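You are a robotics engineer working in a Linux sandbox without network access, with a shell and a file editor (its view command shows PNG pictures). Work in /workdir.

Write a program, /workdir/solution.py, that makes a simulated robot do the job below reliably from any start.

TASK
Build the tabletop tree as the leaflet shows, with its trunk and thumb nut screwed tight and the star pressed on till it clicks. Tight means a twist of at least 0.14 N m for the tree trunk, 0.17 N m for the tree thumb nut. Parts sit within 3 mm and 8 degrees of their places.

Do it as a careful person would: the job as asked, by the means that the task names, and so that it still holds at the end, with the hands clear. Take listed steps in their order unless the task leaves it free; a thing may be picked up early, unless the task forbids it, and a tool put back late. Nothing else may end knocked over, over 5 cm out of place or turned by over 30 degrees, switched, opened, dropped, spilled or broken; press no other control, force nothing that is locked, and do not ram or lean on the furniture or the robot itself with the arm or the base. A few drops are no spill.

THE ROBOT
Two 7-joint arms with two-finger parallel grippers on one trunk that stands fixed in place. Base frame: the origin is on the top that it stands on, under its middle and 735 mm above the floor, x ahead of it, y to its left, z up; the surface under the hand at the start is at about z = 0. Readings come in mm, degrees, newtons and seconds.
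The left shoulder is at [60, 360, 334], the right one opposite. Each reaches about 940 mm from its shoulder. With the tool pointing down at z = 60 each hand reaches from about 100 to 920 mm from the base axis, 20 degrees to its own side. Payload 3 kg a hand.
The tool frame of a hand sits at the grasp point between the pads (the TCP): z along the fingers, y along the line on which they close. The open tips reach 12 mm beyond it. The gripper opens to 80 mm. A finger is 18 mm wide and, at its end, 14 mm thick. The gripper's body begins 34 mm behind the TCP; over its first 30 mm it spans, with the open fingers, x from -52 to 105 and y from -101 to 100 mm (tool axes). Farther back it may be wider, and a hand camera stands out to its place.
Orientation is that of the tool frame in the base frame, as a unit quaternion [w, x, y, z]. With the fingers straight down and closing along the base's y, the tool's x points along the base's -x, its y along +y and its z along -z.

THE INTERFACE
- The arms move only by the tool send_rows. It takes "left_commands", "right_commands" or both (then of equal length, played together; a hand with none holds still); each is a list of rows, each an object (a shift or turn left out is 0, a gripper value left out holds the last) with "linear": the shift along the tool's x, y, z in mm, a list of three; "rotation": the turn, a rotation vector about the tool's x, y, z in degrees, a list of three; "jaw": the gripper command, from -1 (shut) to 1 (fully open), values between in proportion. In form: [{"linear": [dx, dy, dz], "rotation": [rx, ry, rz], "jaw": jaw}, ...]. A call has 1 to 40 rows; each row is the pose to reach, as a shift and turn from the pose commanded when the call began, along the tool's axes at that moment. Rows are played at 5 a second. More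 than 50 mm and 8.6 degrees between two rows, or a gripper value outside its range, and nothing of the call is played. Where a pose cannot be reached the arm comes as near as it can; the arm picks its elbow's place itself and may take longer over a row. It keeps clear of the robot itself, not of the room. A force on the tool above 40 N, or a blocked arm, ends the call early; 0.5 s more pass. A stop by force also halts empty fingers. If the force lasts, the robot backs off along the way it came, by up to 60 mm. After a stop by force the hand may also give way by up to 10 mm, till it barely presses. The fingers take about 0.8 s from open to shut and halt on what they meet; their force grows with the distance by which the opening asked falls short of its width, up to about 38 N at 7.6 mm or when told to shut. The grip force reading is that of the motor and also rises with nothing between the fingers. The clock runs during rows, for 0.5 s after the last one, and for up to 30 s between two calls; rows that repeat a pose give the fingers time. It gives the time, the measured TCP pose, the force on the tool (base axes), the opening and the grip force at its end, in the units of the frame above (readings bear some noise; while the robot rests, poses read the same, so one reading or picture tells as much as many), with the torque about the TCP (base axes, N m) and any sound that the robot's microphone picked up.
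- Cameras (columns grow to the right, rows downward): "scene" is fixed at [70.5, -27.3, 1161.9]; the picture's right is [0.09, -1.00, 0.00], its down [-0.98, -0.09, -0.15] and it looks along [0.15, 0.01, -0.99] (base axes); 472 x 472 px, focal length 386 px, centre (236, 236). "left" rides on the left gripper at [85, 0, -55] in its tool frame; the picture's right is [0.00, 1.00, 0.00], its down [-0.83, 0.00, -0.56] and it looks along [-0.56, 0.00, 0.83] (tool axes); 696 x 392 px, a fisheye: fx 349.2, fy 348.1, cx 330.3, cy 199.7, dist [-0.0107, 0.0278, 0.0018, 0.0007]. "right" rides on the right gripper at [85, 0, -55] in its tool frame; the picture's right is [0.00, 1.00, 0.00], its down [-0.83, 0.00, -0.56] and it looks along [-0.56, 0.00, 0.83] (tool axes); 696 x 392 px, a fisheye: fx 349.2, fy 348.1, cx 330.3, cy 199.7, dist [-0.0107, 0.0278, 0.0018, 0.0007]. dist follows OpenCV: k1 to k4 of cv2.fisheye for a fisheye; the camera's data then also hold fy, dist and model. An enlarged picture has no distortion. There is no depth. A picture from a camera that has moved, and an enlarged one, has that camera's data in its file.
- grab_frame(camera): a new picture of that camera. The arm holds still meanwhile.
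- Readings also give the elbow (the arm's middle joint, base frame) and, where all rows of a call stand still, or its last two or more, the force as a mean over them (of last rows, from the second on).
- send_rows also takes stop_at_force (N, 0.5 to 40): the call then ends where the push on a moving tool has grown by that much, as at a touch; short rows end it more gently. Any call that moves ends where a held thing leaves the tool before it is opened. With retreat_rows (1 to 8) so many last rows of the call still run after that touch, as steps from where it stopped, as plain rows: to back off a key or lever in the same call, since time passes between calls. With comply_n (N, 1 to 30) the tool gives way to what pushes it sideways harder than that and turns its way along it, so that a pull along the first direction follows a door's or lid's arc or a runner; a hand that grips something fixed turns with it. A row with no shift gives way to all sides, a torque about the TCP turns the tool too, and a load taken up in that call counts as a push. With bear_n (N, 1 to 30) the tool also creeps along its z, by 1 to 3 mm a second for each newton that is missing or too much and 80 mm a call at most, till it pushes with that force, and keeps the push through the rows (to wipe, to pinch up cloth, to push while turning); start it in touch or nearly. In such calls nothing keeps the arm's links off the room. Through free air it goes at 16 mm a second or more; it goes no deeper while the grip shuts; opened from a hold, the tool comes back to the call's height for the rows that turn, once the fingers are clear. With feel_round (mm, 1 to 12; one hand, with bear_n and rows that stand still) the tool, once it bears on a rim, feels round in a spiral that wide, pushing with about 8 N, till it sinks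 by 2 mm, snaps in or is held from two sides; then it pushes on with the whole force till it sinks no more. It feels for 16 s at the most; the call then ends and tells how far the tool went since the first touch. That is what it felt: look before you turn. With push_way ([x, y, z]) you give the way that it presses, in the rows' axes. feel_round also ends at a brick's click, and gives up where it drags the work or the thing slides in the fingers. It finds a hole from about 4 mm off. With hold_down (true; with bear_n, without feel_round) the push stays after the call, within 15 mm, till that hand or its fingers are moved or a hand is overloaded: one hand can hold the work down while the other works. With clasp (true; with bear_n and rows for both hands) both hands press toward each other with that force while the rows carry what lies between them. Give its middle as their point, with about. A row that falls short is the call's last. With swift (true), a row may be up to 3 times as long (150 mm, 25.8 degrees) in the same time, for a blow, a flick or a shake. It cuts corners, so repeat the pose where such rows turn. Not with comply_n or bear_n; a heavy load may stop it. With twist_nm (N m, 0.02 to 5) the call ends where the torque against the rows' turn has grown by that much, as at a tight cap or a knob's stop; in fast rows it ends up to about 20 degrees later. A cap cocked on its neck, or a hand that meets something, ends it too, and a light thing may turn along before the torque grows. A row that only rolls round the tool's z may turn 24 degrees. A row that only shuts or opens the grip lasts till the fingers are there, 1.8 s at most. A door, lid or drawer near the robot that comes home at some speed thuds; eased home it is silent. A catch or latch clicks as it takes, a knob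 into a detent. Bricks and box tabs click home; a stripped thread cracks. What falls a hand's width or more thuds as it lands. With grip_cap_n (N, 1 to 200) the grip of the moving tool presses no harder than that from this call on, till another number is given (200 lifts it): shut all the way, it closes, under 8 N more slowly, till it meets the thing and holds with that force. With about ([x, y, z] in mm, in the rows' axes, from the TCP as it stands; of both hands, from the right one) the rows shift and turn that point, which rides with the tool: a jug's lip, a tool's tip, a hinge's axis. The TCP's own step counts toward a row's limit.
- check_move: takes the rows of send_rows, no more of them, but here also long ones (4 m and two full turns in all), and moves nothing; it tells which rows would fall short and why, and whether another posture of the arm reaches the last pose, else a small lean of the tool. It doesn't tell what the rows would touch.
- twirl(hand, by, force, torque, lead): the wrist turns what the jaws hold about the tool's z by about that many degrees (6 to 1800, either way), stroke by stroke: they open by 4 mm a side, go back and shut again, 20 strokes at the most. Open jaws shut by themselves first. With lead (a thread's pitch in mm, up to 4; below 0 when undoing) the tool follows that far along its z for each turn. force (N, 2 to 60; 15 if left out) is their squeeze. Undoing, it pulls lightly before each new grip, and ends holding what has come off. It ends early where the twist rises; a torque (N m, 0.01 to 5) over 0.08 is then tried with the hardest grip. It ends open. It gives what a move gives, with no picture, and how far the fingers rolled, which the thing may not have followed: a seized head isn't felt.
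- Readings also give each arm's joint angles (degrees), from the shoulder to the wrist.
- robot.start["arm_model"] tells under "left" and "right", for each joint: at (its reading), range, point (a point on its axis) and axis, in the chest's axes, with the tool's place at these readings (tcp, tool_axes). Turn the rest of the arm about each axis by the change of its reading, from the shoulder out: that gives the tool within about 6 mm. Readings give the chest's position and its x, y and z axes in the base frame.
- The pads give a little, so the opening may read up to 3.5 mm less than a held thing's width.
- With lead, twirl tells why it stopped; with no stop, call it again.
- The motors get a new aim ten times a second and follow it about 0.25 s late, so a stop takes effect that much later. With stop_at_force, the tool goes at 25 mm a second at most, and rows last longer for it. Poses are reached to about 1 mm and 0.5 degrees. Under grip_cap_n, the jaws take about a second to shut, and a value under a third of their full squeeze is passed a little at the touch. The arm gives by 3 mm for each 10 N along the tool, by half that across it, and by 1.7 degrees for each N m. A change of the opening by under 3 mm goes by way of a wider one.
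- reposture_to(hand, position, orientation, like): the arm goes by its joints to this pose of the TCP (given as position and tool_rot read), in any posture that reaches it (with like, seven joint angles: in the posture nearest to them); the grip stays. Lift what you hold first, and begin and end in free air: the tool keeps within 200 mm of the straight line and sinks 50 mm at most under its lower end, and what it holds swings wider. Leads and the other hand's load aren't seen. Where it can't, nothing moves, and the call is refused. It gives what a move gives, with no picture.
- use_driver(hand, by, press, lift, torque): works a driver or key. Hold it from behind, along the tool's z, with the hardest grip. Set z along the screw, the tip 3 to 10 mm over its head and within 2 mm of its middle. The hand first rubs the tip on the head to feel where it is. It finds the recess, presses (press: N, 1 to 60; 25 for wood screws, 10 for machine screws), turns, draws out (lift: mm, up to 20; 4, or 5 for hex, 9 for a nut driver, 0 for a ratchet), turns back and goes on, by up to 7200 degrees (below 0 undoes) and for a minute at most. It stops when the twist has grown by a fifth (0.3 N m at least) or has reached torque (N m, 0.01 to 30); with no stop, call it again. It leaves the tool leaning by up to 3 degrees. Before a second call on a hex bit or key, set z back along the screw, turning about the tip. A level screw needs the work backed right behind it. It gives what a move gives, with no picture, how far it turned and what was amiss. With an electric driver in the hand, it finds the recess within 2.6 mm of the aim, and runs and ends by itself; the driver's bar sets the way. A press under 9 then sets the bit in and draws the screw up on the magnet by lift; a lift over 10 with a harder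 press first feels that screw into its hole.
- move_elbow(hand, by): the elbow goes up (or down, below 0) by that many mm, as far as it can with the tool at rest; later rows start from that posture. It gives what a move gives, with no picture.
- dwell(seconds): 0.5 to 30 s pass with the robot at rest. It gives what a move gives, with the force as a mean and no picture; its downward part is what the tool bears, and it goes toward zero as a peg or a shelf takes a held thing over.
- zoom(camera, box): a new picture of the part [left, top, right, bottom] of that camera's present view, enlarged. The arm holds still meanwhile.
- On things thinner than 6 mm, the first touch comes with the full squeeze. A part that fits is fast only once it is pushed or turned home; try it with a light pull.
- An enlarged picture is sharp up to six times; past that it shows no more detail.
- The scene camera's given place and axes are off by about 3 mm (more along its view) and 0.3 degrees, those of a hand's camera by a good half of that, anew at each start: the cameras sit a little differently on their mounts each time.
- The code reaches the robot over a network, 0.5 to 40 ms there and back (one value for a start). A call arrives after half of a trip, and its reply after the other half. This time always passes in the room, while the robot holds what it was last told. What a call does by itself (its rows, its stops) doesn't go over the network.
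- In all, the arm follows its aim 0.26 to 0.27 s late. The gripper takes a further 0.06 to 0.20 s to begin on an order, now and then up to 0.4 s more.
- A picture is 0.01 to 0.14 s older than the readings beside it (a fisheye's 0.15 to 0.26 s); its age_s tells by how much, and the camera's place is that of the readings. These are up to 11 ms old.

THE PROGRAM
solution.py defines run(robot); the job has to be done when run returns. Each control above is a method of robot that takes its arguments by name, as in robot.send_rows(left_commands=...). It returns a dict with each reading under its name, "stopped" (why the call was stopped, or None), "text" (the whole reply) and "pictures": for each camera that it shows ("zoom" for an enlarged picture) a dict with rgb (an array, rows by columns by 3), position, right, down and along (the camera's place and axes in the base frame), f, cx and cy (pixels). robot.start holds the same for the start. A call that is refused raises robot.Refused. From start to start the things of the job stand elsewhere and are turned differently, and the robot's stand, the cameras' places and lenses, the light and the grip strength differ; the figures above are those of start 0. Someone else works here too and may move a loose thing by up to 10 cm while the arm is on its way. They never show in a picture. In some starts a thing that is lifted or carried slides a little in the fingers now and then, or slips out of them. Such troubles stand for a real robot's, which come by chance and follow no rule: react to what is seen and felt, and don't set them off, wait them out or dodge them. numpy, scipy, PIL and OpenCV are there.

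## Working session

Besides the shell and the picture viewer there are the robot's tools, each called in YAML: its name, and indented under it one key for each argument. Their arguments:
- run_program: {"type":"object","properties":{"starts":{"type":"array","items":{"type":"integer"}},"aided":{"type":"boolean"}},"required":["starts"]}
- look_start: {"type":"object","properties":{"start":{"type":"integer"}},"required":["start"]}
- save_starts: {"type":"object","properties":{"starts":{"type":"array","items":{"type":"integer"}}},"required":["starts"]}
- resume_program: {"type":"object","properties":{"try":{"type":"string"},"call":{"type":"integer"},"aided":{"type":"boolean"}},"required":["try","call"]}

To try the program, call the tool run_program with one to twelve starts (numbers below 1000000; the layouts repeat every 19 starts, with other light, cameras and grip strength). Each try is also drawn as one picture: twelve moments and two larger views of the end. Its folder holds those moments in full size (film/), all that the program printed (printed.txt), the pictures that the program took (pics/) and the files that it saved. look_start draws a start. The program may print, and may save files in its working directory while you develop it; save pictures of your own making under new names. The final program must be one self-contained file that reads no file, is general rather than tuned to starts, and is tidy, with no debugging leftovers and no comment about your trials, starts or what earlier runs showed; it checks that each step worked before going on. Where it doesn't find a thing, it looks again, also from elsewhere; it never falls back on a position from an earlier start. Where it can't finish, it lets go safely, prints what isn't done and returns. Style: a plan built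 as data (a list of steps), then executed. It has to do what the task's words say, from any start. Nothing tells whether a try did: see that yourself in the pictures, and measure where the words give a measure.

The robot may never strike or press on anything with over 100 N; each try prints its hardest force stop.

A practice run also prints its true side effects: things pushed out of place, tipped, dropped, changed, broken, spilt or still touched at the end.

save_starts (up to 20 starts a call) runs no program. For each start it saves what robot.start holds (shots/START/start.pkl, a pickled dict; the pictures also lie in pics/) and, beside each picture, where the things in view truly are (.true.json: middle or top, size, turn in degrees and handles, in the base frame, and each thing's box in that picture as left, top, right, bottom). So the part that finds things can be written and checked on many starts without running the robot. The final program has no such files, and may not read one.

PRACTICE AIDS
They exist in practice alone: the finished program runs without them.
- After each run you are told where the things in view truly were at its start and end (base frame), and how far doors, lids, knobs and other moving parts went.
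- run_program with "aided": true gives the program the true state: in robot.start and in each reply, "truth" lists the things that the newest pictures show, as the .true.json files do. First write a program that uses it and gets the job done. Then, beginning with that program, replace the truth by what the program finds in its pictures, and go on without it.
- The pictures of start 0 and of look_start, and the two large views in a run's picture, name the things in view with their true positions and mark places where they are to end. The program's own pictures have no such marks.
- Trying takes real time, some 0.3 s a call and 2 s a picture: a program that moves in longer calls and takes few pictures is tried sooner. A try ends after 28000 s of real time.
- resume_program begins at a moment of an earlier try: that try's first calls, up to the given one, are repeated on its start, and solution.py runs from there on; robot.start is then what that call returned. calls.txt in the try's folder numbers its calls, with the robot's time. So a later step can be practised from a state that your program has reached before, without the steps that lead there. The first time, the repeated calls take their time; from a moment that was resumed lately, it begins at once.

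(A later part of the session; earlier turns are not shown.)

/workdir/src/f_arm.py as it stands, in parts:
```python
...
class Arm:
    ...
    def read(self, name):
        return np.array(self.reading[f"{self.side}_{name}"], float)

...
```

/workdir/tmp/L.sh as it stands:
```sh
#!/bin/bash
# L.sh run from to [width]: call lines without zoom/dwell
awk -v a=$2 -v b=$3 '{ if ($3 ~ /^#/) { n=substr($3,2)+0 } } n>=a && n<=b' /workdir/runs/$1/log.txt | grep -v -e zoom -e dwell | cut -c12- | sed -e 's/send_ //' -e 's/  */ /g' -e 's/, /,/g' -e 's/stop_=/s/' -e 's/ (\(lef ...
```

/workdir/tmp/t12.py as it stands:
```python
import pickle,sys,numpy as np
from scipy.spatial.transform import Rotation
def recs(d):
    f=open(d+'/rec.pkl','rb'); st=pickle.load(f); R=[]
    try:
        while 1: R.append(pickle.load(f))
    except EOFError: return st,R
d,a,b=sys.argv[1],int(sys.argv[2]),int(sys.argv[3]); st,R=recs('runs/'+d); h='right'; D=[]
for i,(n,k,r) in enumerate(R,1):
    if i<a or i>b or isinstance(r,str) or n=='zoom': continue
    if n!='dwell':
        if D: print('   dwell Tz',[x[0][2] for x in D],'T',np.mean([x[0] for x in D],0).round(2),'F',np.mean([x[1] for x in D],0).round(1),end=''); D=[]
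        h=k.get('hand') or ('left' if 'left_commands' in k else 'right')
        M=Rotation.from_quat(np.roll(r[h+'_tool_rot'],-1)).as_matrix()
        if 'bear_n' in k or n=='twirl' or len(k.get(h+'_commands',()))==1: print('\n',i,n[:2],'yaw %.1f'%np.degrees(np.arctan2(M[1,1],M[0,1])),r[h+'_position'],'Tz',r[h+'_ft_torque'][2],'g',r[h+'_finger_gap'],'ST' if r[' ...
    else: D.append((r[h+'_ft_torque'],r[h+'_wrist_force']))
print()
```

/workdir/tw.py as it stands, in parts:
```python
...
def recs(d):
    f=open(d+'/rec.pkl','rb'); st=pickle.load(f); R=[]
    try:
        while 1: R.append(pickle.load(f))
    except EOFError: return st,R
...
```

```bash
cd /workdir; python3 - <<'E'
import pickle,glob,re
for d in sorted(glob.glob('runs/020_*')):
    f=open(d+'/rec.pkl','rb'); pickle.load(f); H=[]; i=0
    try:
        while 1:
            n,k,r=pickle.load(f); i+=1
            if not isinstance(r,str) and 'heard' in r['text']: H.append((i,r['text'].split('heard')[1][:20]))
    except EOFError: print(d,H)
E
grep "STEP 1[34]" runs/020_start{55,100}/log.txt; a=$(grep "STEP 13" runs/020_start100/log.txt | sed 's/.*call //; s/)//'); tmp/L.sh 020_start100 $((a+30)) $((a+135)) 190 | grep -v repos
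```

```text
runs/020_start100 []
runs/020_start126 []
runs/020_start149 []
runs/020_start19 []
runs/020_start55 []
runs/020_start56 []
runs/020_start59 []
runs/020_start83 []
runs/020_start55/log.txt:3352  1189 STEP 13 thumb nut (after call 642)
runs/020_start100/log.txt:3381  1155 STEP 13 thumb nut (after call 623)
 #655 l n2 p[330.2,370.1,700.2] F[-0.3,-0.5,-0.2] Tz0.03 gap80.0 j-2 
 #657 r n2 p[481.7,-17.9,436.6] F[-0.5,0.5,0.6] Tz-0.01 gap79.7 j12 
 #662 r n2 p[358.8,-281.9,435.4] F[0.1,-0.1,0.2] Tz0.04 gap79.7 j-42 
 #667 r n2 p[550.4,-144.3,435.5] F[0.4,-0.5,-0.7] Tz0.02 gap79.7 j-65 
find_on_rod [cpu 0.8] False thumb nut None miss None like [0.17,0.27]
look_for [cpu 7.8] base [373. 40. 23.] | thumb nut [512. 180. 14.] | star [ 219. -135. 37.]
improve [cpu 0.6] thumb nut: take left c6.0 hold[-0. 0. 13.6 0. 0. 0. ] w24 at[512.5 179.8 9. ] short0 / put None
 #672 r n2 p[330.0,-369.8,700.2] F[0.1,0.3,-0.1] Tz0.00 gap79.7 j-2 
 #673 l n1 p[330.0,369.6,700.0] F[-1.1,0.4,-0.7] Tz-0.03 gap80.0 j-2 
 #676 l n2 p[522.9,218.4,92.0] F[-0.3,0.0,1.0] Tz-0.03 gap80.0 j2 
 #679 l n3 p[505.9,160.3,91.4] F[0.3,0.3,0.3] Tz0.02 gap80.0 j10 
sight [cpu 1.9] thumb nut [512.8 181. 14.3] y-3.0 err [ 0.8 -0. 0.3] yaw -58.0 tilt 0.0/0 like [0.82,0.83,0.83]
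 #682 l n4 p[513.6,181.3,68.6] F[0.3,-0.1,0.3] Tz-0.02 gap38.4 j6 
 #683 l n7 s4 p[513.8,181.0,41.1] F[-0.4,-0.5,-0.8] Tz0.00 gap38.4 j6 
 #684 l n9 s3 p[513.5,181.1,23.7] F[0.9,-0.7,-0.5] Tz0.00 gap38.4 j6 
 #685 l n1 p[513.7,181.1,23.7] F[0.4,0.1,0.0] Tz-0.02 gap23.1 j6 
 #686 l n3 p[512.7,180.3,42.8] F[0.3,-0.5,-0.6] Tz0.01 gap23.1 j6 
take [cpu 3.2] thumb nut
 #687 l n4 p[513.4,180.2,160.9] F[0.3,-0.2,-0.7] Tz0.04 gap23.1 j4 
 #689 l n3 p[413.8,4.9,242.5] F[0.6,0.1,-0.6] Tz-0.01 gap23.1 j-45 
 #692 l n7 p[331.7,6.0,243.7] F[0.2,-0.2,-0.3] Tz-0.01 gap23.1 j-38 
sight_tip [cpu 3.0] base [371.7 39.5 22.8] y0.0 err [-0.3 -0.5 -4.2] yaw -89.0 tilt 0.0/0 tyaw -91.0 agr [0.32,0.39] trunk err [-0.3 -0.5 0.3] yaw -81.0 tilt 0.0/0
pressing [cpu 0.4] right c0.9 hold[ 45.1 -53.8 40.2 26.5 56.9 -45.1] w0 at[371.7 39.5 9.8] short0
 #695 l n2 p[331.4,5.7,255.5] F[0.1,0.5,0.1] Tz0.04 gap23.1 j-39 
 #698 l n2 p[330.0,369.9,700.0] F[-0.3,0.1,-0.6] Tz0.01 gap23.1 j-2 
 #701 r n5 p[417.1,-15.0,76.3] F[-0.2,-0.7,0.1] Tz0.01 gap0.0 j26 
 #702 r n18 s3 p[418.2,-13.7,48.7] F[0.2,-1.0,1.4] Tz-0.01 gap0.0 j24 ST 15: FORCE
 #703 r n8 bear_=18 p[418.5,-13.4,48.5] F[-3.8,-2.1,16.5] Tz0.03 gap0.0 j24 
sight_held [cpu 0.3] change [-0.2 -0. -0. 0. 0.2 -0. ] err [-0.2 0. 0.7] yaw -73.0 tilt 0.3/0 agr [0.83,0.82]
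 #708 l n4 p[371.9,39.5,257.5] F[-0.8,0.0,0.0] Tz-0.01 gap23.1 j-46 
 #709 l n2 p[371.4,38.6,250.2] F[-0.2,0.3,-1.1] Tz-0.01 gap23.1 j-46 
 #710 l n10 s3.5 p[371.7,37.5,246.5] F[-0.4,0.9,-0.2] Tz0.01 gap23.1 j-46 ST 8: FORCE
 #711 l n2 p[371.7,37.5,249.5] F[-0.2,0.0,-0.8] Tz0.01 gap23.1 j-46 
 #712 l n10 s3.5 p[371.8,37.7,245.8] F[-0.1,0.7,-0.1] Tz0.03 gap23.1 j-46 ST 8: FORCE
 #713 l n2 p[373.0,37.3,250.9] F[0.3,0.2,-1.2] Tz0.00 gap23.1 j-46 
 #714 l n11 s3.5 p[373.3,38.1,247.2] F[0.5,0.8,0.2] Tz0.00 gap23.1 j-46 ST 8: FORCE
 #715 l n2 p[372.6,40.5,249.4] F[1.0,0.7,-0.5] Tz0.00 gap23.1 j-46 
 #716 l n10 s3.5 p[372.0,39.2,242.6] F[0.2,0.0,-0.6] Tz0.03 gap23.1 j-46 
enter [cpu 1.2] left c4.2 hold[ 1.1 -0. 14.4 -0. 0.2 0. ] w24 at[372.2 40.9 209.8] short0 peck [0.5 1.4 0. ]
 #717 l n21 s4 p[371.7,38.7,229.8] F[0.1,-0.6,-0.1] Tz0.02 gap23.1 j-46 ST 15: FORCE
 #718 l n9 s4 p[371.7,38.5,229.8] F[-1.5,-1.0,0.6] Tz0.02 gap23.1 j-45 ST 3: FORCE
 #719 twirl REFUSED the controller broke the call off; the robot may have moved
 #720 l n3 p[371.4,36.8,277.1] F[-0.2,-0.1,0.1] Tz0.00 gap0.2 j-47 ST 3: the held thing left the tool; the commanded pose is now the measured one
 #721 r n3 p[419.8,-13.7,97.4] F[-0.1,-0.8,1.2] Tz-0.01 gap0.0 j27 
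 #722 r n4 p[419.5,-12.7,197.6] F[0.5,0.4,0.7] Tz-0.02 gap0.0 j36 
 #725 r n2 p[330.1,-370.2,698.8] F[0.2,0.2,0.3] Tz0.01 gap0.0 j-2 
PRINT thumb nut: twirl was refused: the controller broke the call off; the robot may have moved
 #727 l n2 p[398.8,171.7,433.4] F[-0.8,1.0,-1.0] Tz0.00 gap80.3 j77 
 #733 l n2 p[401.7,-111.8,434.5] F[0.3,-0.3,0.9] Tz0.00 gap80.3 j-49 
 #739 l n2 p[342.4,235.7,434.7] F[-0.4,0.6,-0.5] Tz-0.01 gap80.3 j46 
 #744 l n2 p[329.7,369.3,699.5] F[0.6,-0.3,-0.2] Tz-0.03 gap80.3 j-2 
 #746 r n2 p[398.7,-172.8,436.2] F[0.6,-0.4,0.0] Tz0.01 gap80.1 j77 
 #751 r n2 p[402.1,112.3,435.9] F[0.3,-0.4,0.2] Tz-0.05 gap80.1 j-49 
 #757 r n2 p[343.1,-235.9,435.9] F[0.5,0.3,0.0] Tz0.03 gap80.1 j46 
```

```bash
cd /workdir; tmp/L.sh 020_start100 760 830 170 | grep -v -e repos -e 'n2 p' -e twist | head -24; python3 tmp/t12.py 020_start100 795 860 | cut -c1-150 | head -22; echo; tmp/L.sh 020_start55 662 702 250 | grep -v -e repos
```

```text
find_on_rod [cpu 0.8] True thumb nut [366.7 47.9 221.8] y-90.0 err [0.7 0.9 3.8] yaw -72.0 tilt 1.8/0 miss [-1. -0.7 7. -1.7 0.6 0. ] like [0.56,0.71]
look_for [cpu 8.9] base [367. 47. 23.] | thumb nut [367. 48. 222.] | star [ 216. -143. 37.]
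 #768 l n3 p[409.1,47.7,267.9] F[0.4,0.2,0.3] Tz-0.01 gap80.3 j-51 
sight_tip [cpu 3.2] base [366.3 46.8 23.1] y-90.0 err [ 0.3 -0.2 -3.9] yaw 0.0 tilt 0.0/0 tyaw -90.0 agr [0.3,0.35] trunk err [ 0.3 -0.2 0.6] yaw 8.0 tilt 0.0/0
pressing [cpu 0.6] right c0.9 hold[ 49.6 -49.6 40.2 23.9 57.7 -40.6] w0 at[366.3 46.8 10.1] short0
 #775 r n4 p[414.2,-2.9,75.1] F[0.2,0.0,-0.5] Tz-0.01 gap0.1 j26 
 #776 r n18 s3 p[416.2,-3.5,48.7] F[-0.2,0.1,1.1] Tz0.00 gap0.1 j25 ST 16: FORCE
 #777 r n8 bear_=18 p[417.1,-2.7,48.6] F[0.6,2.0,18.0] Tz-0.04 gap0.1 j24 
 #781 l n26 s3 p[365.7,47.3,231.2] F[0.8,0.0,-0.7] Tz0.01 gap39.0 j-47 
 #782 twirl l n0 by=720.0 force=20 lead=1 p[366.2,46.7,229.8] F[0.2,0.3,0.5] Tz0.00 gap36.1 j-48 fingers rolled: 720.0 | strokes: 6
 #784 twirl l n0 by=720.0 force=20 lead=1 p[366.1,46.8,227.5] F[-0.9,0.4,-0.6] Tz0.00 gap36.1 j-48 fingers rolled: 720.0 | strokes: 6
 #786 twirl l n0 by=720.0 force=20 lead=1 p[366.2,46.3,228.0] F[0.5,0.3,0.1] Tz0.01 gap36.6 j-45 fingers rolled: 57.0 | strokes: 4 | stopped: it turns too hard,or the str
 #789 l n1 p[366.4,46.5,223.2] F[0.0,0.0,0.8] Tz0.00 gap23.2 j-47 
 #790 l n5 bear_=2 p[366.4,46.5,223.2] F[-1.2,0.1,1.7] Tz0.04 gap23.2 j-47 
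 #816 l n1 p[366.2,46.4,223.3] F[0.4,0.4,0.6] Tz0.01 gap37.0 j-49 
 #818 l n1 p[366.3,47.4,223.2] F[-0.1,-0.2,0.4] Tz-0.03 gap23.0 j-48 
 #819 l n5 bear_=2 p[366.4,47.3,223.2] F[-0.9,0.6,3.6] Tz-0.02 gap23.0 j-48 
   dwell Tz [0.01] T [0.03 0.11 0.01] F [-0.2 -0.2 17.4]
 796 se yaw -1.0 [366.3, 46.5, 223.2] Tz -0.02 g 23.2 ST   dwell Tz [-0.03, -0.01, -0.03, 0.0] T [-0.02 -0.01 -0.02] F [-0.  -0.4  0.1]
 801 se yaw -1.3 [366.3, 46.4, 223.2] Tz -0.06 g 23.1 ST   dwell Tz [-0.05, -0.02, -0.03, 0.01] T [-0.    0.04 -0.02] F [-0.2 -0.2 -0.2]
 806 se yaw -1.2 [366.3, 46.4, 223.2] Tz -0.09 g 23.1 ST   dwell Tz [-0.07, -0.02, -0.04, 0.01] T [ 0.03  0.06 -0.03] F [-0.2 -0.3  0.5]
 811 se yaw -1.5 [366.2, 46.4, 223.2] Tz -0.05 g 23.1 ST   dwell Tz [-0.06, 0.0, -0.02, -0.02] T [-0.   -0.01 -0.02] F [0.2 0.  0.4]
 816 se yaw -1.1 [366.2, 46.4, 223.3] Tz 0.01 g 37.0 
 818 se yaw 0.2 [366.3, 47.4, 223.2] Tz -0.03 g 23.0 
 819 se yaw 0.2 [366.4, 47.3, 223.2] Tz -0.02 g 23.0 
 820 se yaw -0.2 [366.2, 47.4, 223.2] Tz -0.16 g 23.0 ST   dwell Tz [-0.1, -0.09, -0.01, -0.04] T [-0.02 -0.02 -0.06] F [ 0.6 -0.7  0.1]
 825 se yaw -0.4 [366.3, 47.3, 223.2] Tz -0.07 g 23.0 ST   dwell Tz [0.01, 0.01, 0.02, 0.01] T [0.02 0.02 0.01] F [ 0.1 -0.7 -0.2]
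 830 se yaw -0.7 [366.3, 47.2, 223.2] Tz -0.05 g 23.0 ST   dwell Tz [-0.08, -0.02, 0.0, 0.02] T [-0.03 -0.04 -0.02] F [ 0.4 -0.7 -0.1]
 835 se yaw -0.8 [366.3, 47.1, 223.1] Tz -0.08 g 23.0 ST   dwell Tz [-0.05, -0.04, -0.03, 0.03] T [ 0.01  0.02 -0.02] F [0.  0.3 0.4]
 840 se yaw -1.0 [366.3, 47.0, 223.1] Tz 0.0 g 23.0 ST   dwell Tz [-0.01, 0.0, 0.04, 0.03] T [-0.02 -0.03  0.02] F [ 0.6 -0.2  0.3]
 845 se yaw -0.8 [366.2, 47.0, 223.2] Tz -0.02 g 37.1 
 847 se yaw -0.0 [366.2, 46.9, 223.3] Tz 0.0 g 23.1 
 848 se yaw 0.1 [366.4, 46.7, 223.2] Tz 0.06 g 23.1 
 849 se yaw -0.3 [366.3, 46.7, 223.2] Tz -0.11 g 23.1 ST   dwell Tz [-0.09, -0.03, 0.02, 0.08] T [-0.03 -0.01 -0.  ] F [ 0.3 -0.4 -0.2]
 854 se yaw -0.3 [366.4, 46.6, 223.2] Tz -0.08 g 23.1 ST   dwell Tz [-0.03, -0.03, -0.07, 0.02] T [ 0.   -0.02 -0.03] F [-0.2 -0.4 -0.2]
 859 se yaw -0.5 [366.4, 46.5, 223.2] Tz -0.07 g 23.1 ST

 #662 l n2 p[321.3,-133.1,244.0] F[0.3,0.3,-0.8] Tz0.00 gap23.0 j-42 
 #665 l n3 p[399.7,-153.8,243.4] F[1.1,-0.4,-0.5] Tz-0.01 gap23.0 j-48 
sight_tip [cpu 3.0] base [ 369.2 -109.1 22.7] y0.0 err [ 0.2 -0.1 -4.3] yaw -89.0 tilt 0.0/0 tyaw -91.0 agr [0.31,0.39] trunk err [ 0.2 -0.1 0.2] yaw 58.0 tilt 0.0/0
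pressing [cpu 0.4] right c0.9 hold[ 45.1 -53.8 40.2 26.5 56.9 -45.1] w0 at[ 369.2 -109.1 9.7] short0
 #670 l n2 p[329.3,370.4,700.5] F[-0.4,0.7,-0.7] Tz-0.01 gap23.0 j-2 
 #672 r n5 p[414.1,-162.5,74.5] F[-0.3,0.2,-0.3] Tz0.00 gap0.1 j19 
 #673 r n18 s3 p[414.8,-163.1,49.0] F[0.7,0.2,0.1] Tz-0.01 gap0.1 j17 ST 16: FORCE
 #674 r n8 bear_=18 p[415.2,-162.9,48.7] F[-3.0,0.0,17.6] Tz-0.02 gap0.1 j17 
 #677 l n2 p[368.8,-109.5,306.2] F[-0.9,-0.6,-0.1] Tz0.01 gap23.0 j-48 
sight_held [cpu 0.3] change [-0. -0. 0.4 0. 0.1 -0. ] err [-0.1 -0.9 0. ] yaw -73.0 tilt 0.3/0 agr [0.86,0.85]
 #680 l n4 p[368.5,-109.3,254.6] F[-0.5,0.4,0.3] Tz-0.02 gap23.0 j-48 
 #681 l n2 p[368.8,-109.9,248.0] F[0.2,-0.8,-0.4] Tz0.03 gap23.0 j-48 
 #682 l n10 s3.5 p[369.5,-110.2,240.9] F[0.1,0.2,-0.8] Tz-0.01 gap23.0 j-48 
enter [cpu 1.1] left c4.2 hold[ 0.9 -0. 13.1 -0. 0.1 0. ] w24 at[ 369.2 -109.1 209.7] short0 peck [0. 0. 0.]
 #683 l n21 s4 p[369.2,-110.2,228.6] F[0.5,-0.2,-0.9] Tz0.00 gap23.0 j-48 ST 14: FORCE
 #684 l n9 s4 p[369.2,-110.2,228.6] F[1.0,0.3,-0.2] Tz-0.03 gap23.0 j-48 ST 4: FORCE
 #685 twirl l n0 by=720.0 force=20 lead=1 p[369.3,-109.0,227.3] F[0.1,0.0,-0.3] Tz0.01 gap37.6 j-45 fingers rolled: 720.0 | strokes: 6
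 #686 l n2 p[368.4,-108.8,226.3] F[-0.6,0.6,0.8] Tz-0.01 gap37.6 j-45 
 #687 twirl l n0 by=720.0 force=20 lead=1 p[369.5,-108.9,225.3] F[0.2,0.4,-0.6] Tz-0.02 gap37.6 j-209 fingers rolled: 720.0 | strokes: 5
 #688 l n19 p[369.5,-108.4,225.0] F[-0.1,0.9,-0.1] Tz-0.01 gap37.6 j-209 left hand out of reach,approached as far as the arm can: row 4 (row 4: joint 7 at its end (1 is at the shoulder); short by 0.0 mm and 6.0 degrees)
 #689 l n3 p[369.3,-109.4,275.5] F[-0.2,-0.7,0.2] Tz0.04 gap37.6 j-209 
 #691 r n3 p[416.9,-163.9,98.1] F[0.2,0.9,0.0] Tz0.00 gap0.1 j20 stops so far: 1,the hardest at 40 N
 #692 r n4 p[417.7,-163.7,192.2] F[0.7,0.7,0.8] Tz0.02 gap0.1 j28 stops so far: 1,the hardest at 40 N
 #694 r n2 p[330.8,-369.4,700.1] F[-0.3,0.9,0.7] Tz0.00 gap0.1 j-2 stops so far: 1,the hardest at 40 N
PRINT thumb nut: the left hand fell short
 #695 l n2 p[366.4,-88.7,275.1] F[-0.2,0.9,0.4] Tz0.00 gap37.3 j-194 stops so far: 1,the hardest at 40 N
look_for TROUBLE the left arm was stopped: stopped: the force on the tool passed its limit at 46 N (the readings are from after the stop); the commanded pose is now the measured one
PRINT thumb nut: the left arm was stopped: stopped: the force on the tool passed its limit at 46 N (the readings are from after the stop); the commanded pose is now the measured one
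 #697 l n4 p[311.7,-22.3,248.4] F[-0.2,-0.4,0.5] Tz-0.01 gap37.3 j-128 stops so far: 2,the hardest at 46 N
look_for TROUBLE the left arm was stopped: stopped: the force on the tool passed its limit at 40 N (the readings are from after the stop); the commanded pose is now the measured one
PRINT thumb nut: the left arm was stopped: stopped: the force on the tool passed its limit at 40 N (the readings are from after the stop); the commanded pose is now the measured one
carry_out [cpu 13.5] False
 #699 l n3 p[345.5,11.6,288.0] F[-0.3,-0.5,0.2] Tz0.02 gap37.3 j-110 stops so far: 3,the hardest at 46 N
 #702 l n2 p[329.9,369.8,700.0] F[-0.1,0.0,-0.4] Tz-0.01 gap37.3 j-2 stops so far: 3,the hardest at 46 N
PRINT Not done: thumb nut,star
END cpu 308 rss 387
```

```bash
cd /workdir; cat > tmp/t13.py <<'E'
exec(open('/workdir/tw.py').read())
d,a,b=sys.argv[1],int(sys.argv[2]),int(sys.argv[3]); st2,R=recs('runs/'+d)
for i,(n,k,r) in enumerate(R,1):
    if i<a or i>b or isinstance(r,str) or n in('zoom','dwell'): continue
    h=k.get('hand') or ('left' if 'left_commands' in k else 'right')
    print(i,n[:5],h[0],np.round(r[h+'_position']).astype(int),'q',np.round(r[h+'_joint angles']).astype(int),'like',np.round(k['like']).astype(int) if 'like' in k else '',np.round(k['position']).astype(int) if 'like' in k else '','t',r['t'],'ST' if r['stopped'] else '')
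E
python3 tmp/t13.py 020_start55 684 702; python3 tmp/t13.py 020_start19 67 70
```

```text
684 send_ l [ 369 -110  229] q [ 54  10   2 122   0  48 -48] like   t 1265.9 ST
685 twirl l [ 369 -109  227] q [ 35  10  22 123  -5  48 -45] like   t 1316.8 
686 send_ l [ 368 -109  226] q [ 35  10  22 123  -5  48 -45] like   t 1317.8 
687 twirl l [ 370 -109  225] q [  -8   24   68  122  -29   52 -209] like   t 1360.2 
688 send_ l [ 370 -108  225] q [ -15   89  102  116  -84  100 -209] like   t 1361.7 
689 send_ l [ 369 -109  276] q [ -13   88  107  114  -81  105 -209] like   t 1362.9 
690 repos l [366 -88 236] q [ -12   79   99  113  -76  106 -194] like [  -9   47   72  107  -54  110 -140] [441  51 208] t 1364.7 ST
691 send_ r [ 417 -164   98] q [  7  24   2 133  51  75  20] like   t 1365.8 
692 send_ r [ 418 -164  192] q [  7  10   1 136  49  82  28] like   t 1367.8 
693 repos r [ 330 -370  700] q [ -2 -34   0  94   0 120  -2] like [ -2 -34   0  94   0 120  -2] [ 330 -370  700] t 1370.0 
694 send_ r [ 331 -369  700] q [ -2 -34   0  94   0 120  -2] like   t 1370.9 
695 send_ l [366 -89 275] q [ -12   76  102  110  -72  108 -194] like   t 1372.3 
696 repos l [310 -28 210] q [  -9   47   83  119  -50   97 -126] like [ -3  22  56 123 -21  94 -58] [332  83 198] t 1374.8 ST
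697 send_ l [312 -22 248] q [ -11   44   86  116  -45  102 -128] like   t 1376.6 
698 repos l [345  13 226] q [  -8   39   74  113  -37  102 -107] like [  1  25  43 105 -20 103 -58] [441  96 248] t 1378.1 ST
699 send_ l [346  12 288] q [ -10   34   78  109  -33  108 -110] like   t 1379.8 
700 repos l [454 182 445] q [ -8   0  41 101 -17 115 -56] like [ -6   0  39 101 -17 114 -56] [454 181 445] t 1381.8 
701 repos l [330 370 700] q [ -2 -34   0  94   0 120  -2] like [ -2 -34   0  94   0 120  -2] [330 370 700] t 1383.9 
702 send_ l [330 370 700] q [ -2 -34   0  94   0 120  -2] like   t 1384.8 
67 send_ r [ 370 -160  221] q [ 15 -22  20 159  11  42 -50] like   t 102.2 ST
68 twirl r [ 370 -161  219] q [ -8 -28  44 158  27  46 118] like   t 141.9 
69 send_ r [ 370 -161  218] q [-42 -72  74 153  68  81 119] like   t 143.5 
70 send_ r [ 370 -161  241] q [-43 -74  70 152  65  85 119] like   t 144.4 
```

View /workdir/runs/020_start55/film.png

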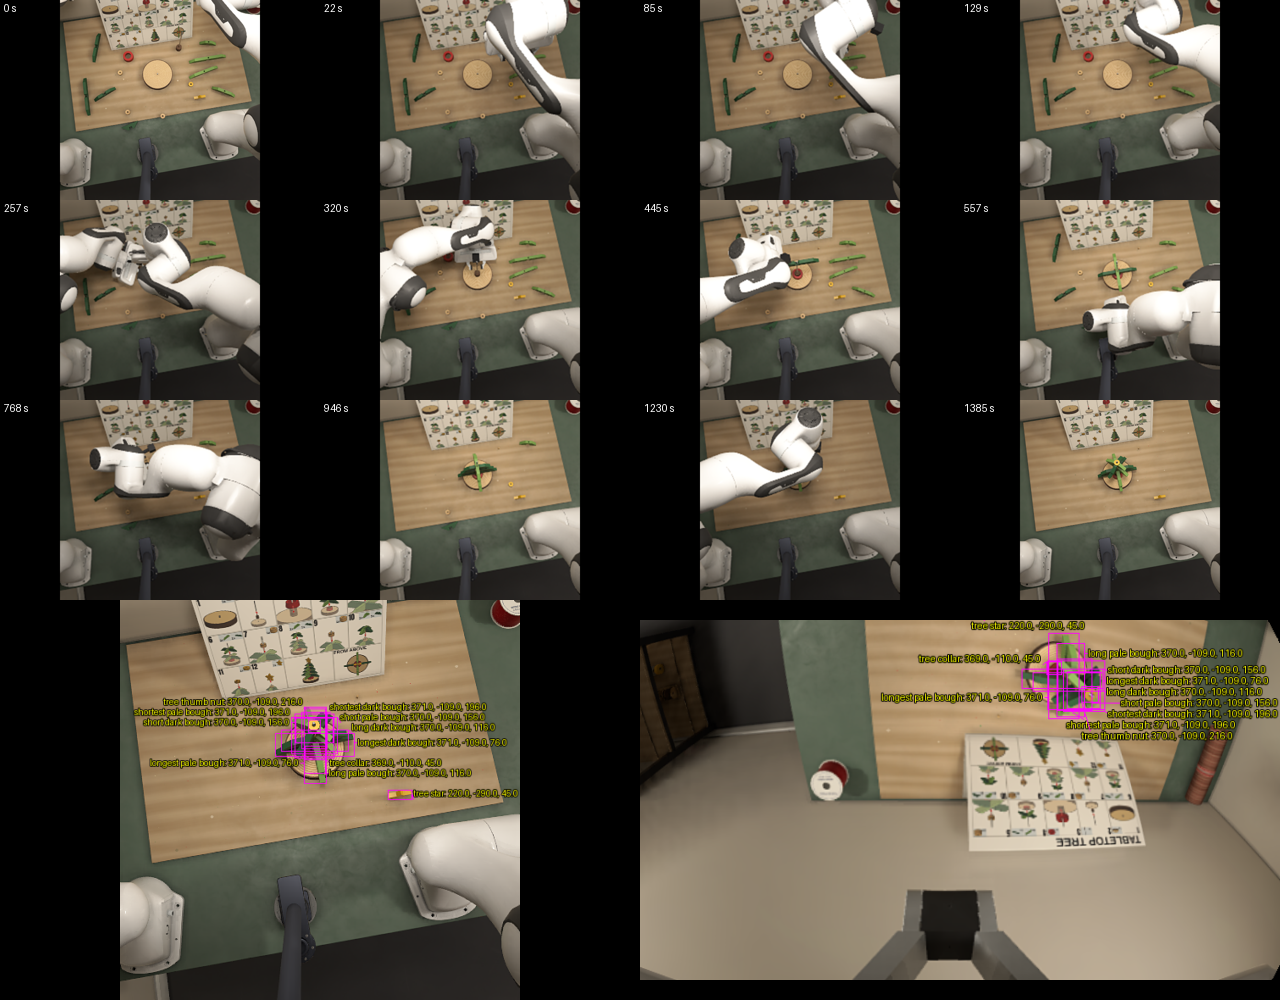

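```bash
cd /workdir; cat > tmp/t14.py <<'E'
import pickle,glob,numpy as np
for d in sorted(glob.glob('runs/020_*'))+['runs/019_start2']:
    f=open(d+'/rec.pkl','rb'); last=dict(pickle.load(f)); i=0; c=0
    try:
        while 1:
            n,k,r=pickle.load(f); i+=1
            if isinstance(r,str) or n=='zoom': continue
            if n=='twirl' and c<5:
                h=k['hand']; c+=1; q0,q1=(np.round(x[h+'_joint angles']).astype(int) for x in (last,r))
                print(d[-6:],i,h[0],round(k['by']),'q3',q0[2],q1[2],'q7',q0[6],q1[6],r['text'].split('strokes: ')[1][:1],'dt %.0f'%(r['t']-last['t']),'dp',np.round(np.subtract(r[h+'_position'],last[h+'_position']),1),(r['stopped'] or '')[-22:])
            last=r
    except EOFError: pass
E
python3 tmp/t14.py; for s in 55 100; do echo == $s; grep -v '  #' runs/020_start$s/log.txt | grep -e find_on_rod -e STEP -e 'lower.*False' -e regrip -e 'PRINT' -e 'peck' | cut -c12- | sed -e 's/\[cpu [0-9.]*\]//' -e 's/hold\[.*at\[[^]]*\]//' -e 's/find_on_rod.*err/err/' -e 's/(after call//' -e 's/  */ /g' | tr '\n' ' ' | sed 's/STEP/\n/g' | cut -c1-200; echo; done
```

```text
art100 70 l 720 q3 11 16 q7 -46 -46 6 dt 48 dp [-0.4 -0.1 -0.8] 
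art100 72 l 720 q3 16 18 q7 -46 -34 6 dt 47 dp [ 0.1 -0.2  0.1] lip, at about 0.17 N m
art100 782 l 720 q3 13 16 q7 -47 -48 6 dt 51 dp [ 0.5 -0.6 -1.4] 
art100 784 l 720 q3 16 16 q7 -48 -48 6 dt 52 dp [ 0.   0.1 -0.8] 
art100 786 l 720 q3 17 17 q7 -47 -45 4 dt 29 dp [-0.2  0.   1. ] lip, at about 0.43 N m
art126 70 r 720 q3 6 20 q7 -42 -40 6 dt 48 dp [-0.4 -0.3 -1.6] 
art126 72 r 720 q3 20 24 q7 -40 -39 6 dt 48 dp [-1.1 -0.3 -1.5] 
art126 294 r 720 q3 13 22 q7 -41 -39 6 dt 48 dp [-1.6 -1.1 -0.4] 
art126 518 r 432 q3 13 14 q7 -41 32 4 dt 28 dp [-0.2 -1.   0.7] 
art149 105 r 720 q3 11 12 q7 -42 -41 6 dt 48 dp [ 0.1 -0.3 -1.1] 
art149 107 r 603 q3 12 18 q7 -42 20 5 dt 40 dp [-1.2 -0.3  0. ] 
art149 321 r 720 q3 12 12 q7 -42 -41 6 dt 49 dp [-1.   0.9  1.3] 
art149 323 r 645 q3 12 22 q7 -42 61 5 dt 40 dp [-3.4 -1.   0.2] 
art149 538 r 432 q3 9 17 q7 -41 30 6 dt 39 dp [0.1 0.1 0.6] 
tart19 68 r 720 q3 20 44 q7 -50 118 5 dt 40 dp [-0.3 -1.4 -1.9] 
tart55 98 r 720 q3 17 42 q7 -55 114 5 dt 40 dp [-0.4 -0.8 -2.1] 
tart55 101 r 720 q3 14 31 q7 -55 38 7 dt 46 dp [ 2.  -2.1 -1.2] lip, at about 0.18 N m
tart55 685 l 720 q3 2 22 q7 -48 -45 6 dt 51 dp [ 0.1  1.2 -1.3] 
tart55 687 l 720 q3 22 68 q7 -45 -209 5 dt 42 dp [ 1.1 -0.1 -1. ] 
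tart56 71 r 720 q3 20 44 q7 -50 119 5 dt 40 dp [-0.8 -0.4 -2.2] 
tart59 71 r 720 q3 13 22 q7 -40 -38 6 dt 47 dp [-0.1  0.2 -1.8] 
tart59 73 r 720 q3 22 25 q7 -39 -39 6 dt 48 dp [ 1.3 -0.1 -0.4] 
tart59 75 r 616 q3 25 20 q7 -38 38 5 dt 39 dp [1.5 1.2 0.7] 
tart59 294 r 720 q3 13 22 q7 -41 -40 6 dt 48 dp [-0.9 -0.3 -0.1] 
tart59 296 r 720 q3 22 25 q7 -39 -39 6 dt 48 dp [-0.1  0.5  1. ] 
tart83 70 r 720 q3 12 12 q7 -42 -42 6 dt 48 dp [-0.7 -1.3 -1.4] 
tart83 72 r 720 q3 12 12 q7 -42 -42 1 dt 67 dp [-0.1 -3.5  0.9] 
tart83 74 r 621 q3 12 20 q7 -42 38 5 dt 39 dp [ 1.  -0.4  2. ] 
tart83 286 r 720 q3 11 12 q7 -42 -42 6 dt 48 dp [-0.6  1.   1.1] 
tart83 510 r 496 q3 12 24 q7 -42 93 4 dt 29 dp [-0.4 -1.3  0.2] 
start2 49 r 200 q3 24 23 q7 -39 -18 3 dt 17 dp [-0.8  0.2  0.1] 
start2 65 l 1800 q3 12 14 q7 -49 -190 7 dt 60 dp [ 0.6  1.7 -0.8] 
start2 66 l 1800 q3 14 15 q7 -190 -180 7 dt 68 dp [-0.8 -0.3 -1.2] 
start2 67 l 1800 q3 15 15 q7 -180 -182 7 dt 68 dp [ 4.6 -0.1 -0.6] 
start2 68 l 1800 q3 15 15 q7 -182 -182 7 dt 68 dp [-4.6  0.5  1.3] 
== 55

 0 trunk 0) find_on_rod False trunk None miss None like [0.12, 0.02] enter right c0.0 short0 peck [0. 0. 0.] 
 1 collar 141) enter left c9.7 short88 peck [0. 0. 0.] err [ 0.2 -0.3 0.1] yaw 42.2 tilt 0.2/0 miss [-0.7 -1. -0.6 -0.2 0. 0.1] like [0.76, 0.78] 
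 2 longest dark bough 181) enter left c0.1 short0 peck [0. 0. 0.] err [-0.4 0.1 0.7] yaw -0.2 tilt 0.8/0 miss [ 0.8 -0.3 1.3 0.8 -0.1 -0.2] like [0.46, 0.55] 
 3 longest pale bough 223) enter right c0.2 short0 peck [0. 0. 0.] err [-0.1 -0.2 0.8] yaw 0.4 tilt 0.1/0 miss [ 0.9 -0.5 1.4 -0.1 0.1 0.4] like [0.73, 0.72] 
 4 bead 264) enter right c7.6 short34 peck [0. 0. 0.] err [-0.7 0.6 0.6] yaw 26.0 tilt 0.4/0 miss [ 0.1 0.1 -0. -0.4 0. 0. ] like [0.78, 0.79] 
 5 long dark bough 300) enter right c1.4 short0 peck [0. 0. 0.] err [-0.3 0.4 0.7] yaw 0.2 tilt 0.3/0 miss [ 0.1 -0.4 0.8 -0.2 -0.1 0.2] like [0.84, 0.84] 
 6 long pale bough 337) enter right c0.2 short0 peck [0. 0. 0.] err [-0.6 -0.4 0.7] yaw -0.0 tilt 0.5/0 miss [-0.5 -0.5 1. 0.4 0.1 -0.1] like [0.78, 0.78] 
 7 bead 376) enter right c4.2 short0 peck [0. 0. 0.] err [0.2 0.8 0.4] yaw 40.0 tilt 0.4/0 miss [-0. 0.6 -0.2 -0. 0.4 -0. ] like [0.7, 0.7] 
 8 short dark bough 412) enter right c0.5 short0 peck [0. 0. 0.] err [-0.3 0.3 0.5] yaw 0.1 tilt 0.3/0 miss [-0.2 -0.4 -0.2 -0.2 -0.2 0.1] like [0.75, 0.75] 
 9 short pale bough 451) enter left c1.9 short0 peck [0. 0. 0.] err [-0.1 -0.5 0.2] yaw 0.0 tilt 0.6/0 miss [ 0.5 -0.3 0.2 0.5 -0.2 0. ] like [0.78, 0.78] 
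 10 bead 496) enter right c4.3 short0 peck [0. 0. 0.] err [-0.3 0.3 -0. ] yaw -25.0 tilt 0.2/0 miss [ 0.4 -0.3 -0.4 0.1 -0.1 0. ] like [0.87, 0.87] 
 11 shortest dark bough 553) enter right c2.2 short0 peck [0. 0. 0.] err [0. 0.7 0.3] yaw -0.0 tilt 0.4/0 miss [ 0.4 -0.6 -0.3 -0.1 0.4 -0. ] like [0.78, 0.78] 
 12 shortest pale bough 607) enter right c1.9 short0 peck [0. 0. 0.] err [-0.5 -0.1 0.1] yaw -0.3 tilt 0.7/0 miss [ 0.5 0.9 -0.5 0.1 0.7 -0.3] like [0.69, 0.69] 
 13 thumb nut 642) enter left c4.2 short0 peck [0. 0. 0.] PRINT thumb nut: the left hand fell short PRINT thumb nut: the left arm was stopped: stopped (left hand): the force on the tool passed its lim

== 100

 0 trunk 0) enter left c0.0 short0 peck [0. 0. 0.] 
 1 collar 106) enter left c9.7 short88 peck [0. 0. 0.] err [-0.4 -0.1 0.1] yaw -25.0 tilt 0.2/0 miss [-0.5 -0.2 -0.5 -0. 0.2 0. ] like [0.8, 0.8] 
 2 longest dark bough 148) enter right c0.5 short0 peck [0. 0. 0.] err [0.6 0.5 0.8] yaw -0.0 tilt 0.2/0 miss [-0. -0.1 0.8 -0.2 0.1 -0. ] like [0.8, 0.8] 
 3 longest pale bough 192) enter left c0.2 short0 peck [0. 0. 0.] err [-0.6 -0.5 0.6] yaw -0.2 tilt 0.1/0 miss [ 0.2 -0.2 1.2 0.1 0. -0.2] like [0.83, 0.83] 
 4 bead 237) enter right c7.5 short34 peck [0. 0. 0.] err [-0.1 0.4 0.5] yaw 32.0 tilt 0.4/0 miss [-0.4 0.4 0. 0.4 0.2 -0. ] like [0.75, 0.75] 
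 5 long dark bough 276) enter right c0.1 short0 peck [0. 0. 0.] err [0.2 0.1 0.8] yaw -0.1 tilt 0.5/0 miss [-0.1 0.1 1.4 -0.5 0. -0.1] like [0.82, 0.82] 
 6 long pale bough 316) enter left c0.2 short0 peck [0. 0. 0.] err [-0.3 -0.3 0.5] yaw -0.2 tilt 0.2/0 miss [ 0. -0.8 1. -0.1 -0.2 -0.3] like [0.77, 0.77] 
 7 bead 361) enter left c4.2 short0 peck [0. 0. 0.] err [-0.5 -0.2 -0.4] yaw 0.0 tilt 0.2/0 miss [ 0.2 0.8 -0.8 0.2 0.1 -0. ] like [0.88, 0.88] 
 8 short dark bough 399) enter left c0.5 short0 peck [0. 0. 0.] err [-0.5 -0.5 0.3] yaw -0.3 tilt 0.1/0 miss [-0.5 0. -0.4 0.1 0.1 -0.3] like [0.81, 0.81] 
 9 short pale bough 438) enter right c0.2 short0 peck [0. 0. 0.] lower False left 10.3 err [-0.5 -0.4 0.3] yaw 0.3 tilt 0.3/0 miss [ 0.9 0.2 0.8 0.3 -0.1 3.3] like [0.78, 0.78] 
 10 bead 487) PRINT bead: no room for the hand enter left c4.2 short0 peck [0. 0. 0.] err [ 0.1 -0.2 0.1] yaw -65.0 tilt 0.1/0 miss [ 0.8 0.5 -0.5 0.1 0. 0. ] like [0.87, 0.87] 
 11 shortest dark bough 539) enter right c0.5 short0 peck [0. 0. 0.] err [-0.3 -0.2 0.1] yaw 0.3 tilt 0.3/0 miss [-0.3 -0.2 0.8 0.1 0.3 -0.7] like [0.81, 0.81] 
 12 shortest pale bough 581) enter left c1.9 short0 peck [0. 0. 0.] err [0.1 0.4 0.3] yaw -0.1 tilt 0.5/0 miss [ 0.9 0.6 -0.4 0. 0.5 -0.1] like [0.71, 0.71] 
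 13 thumb nut 623) PRINT thumb nut: the fingers shut to 0.1 mm, not on 24 mm find_on_rod False thumb nut None miss None like [0.17, 0.27] enter left c4.2 short0 peck [0.5 1.4 0. ] PRINT thumb nut: twi
```

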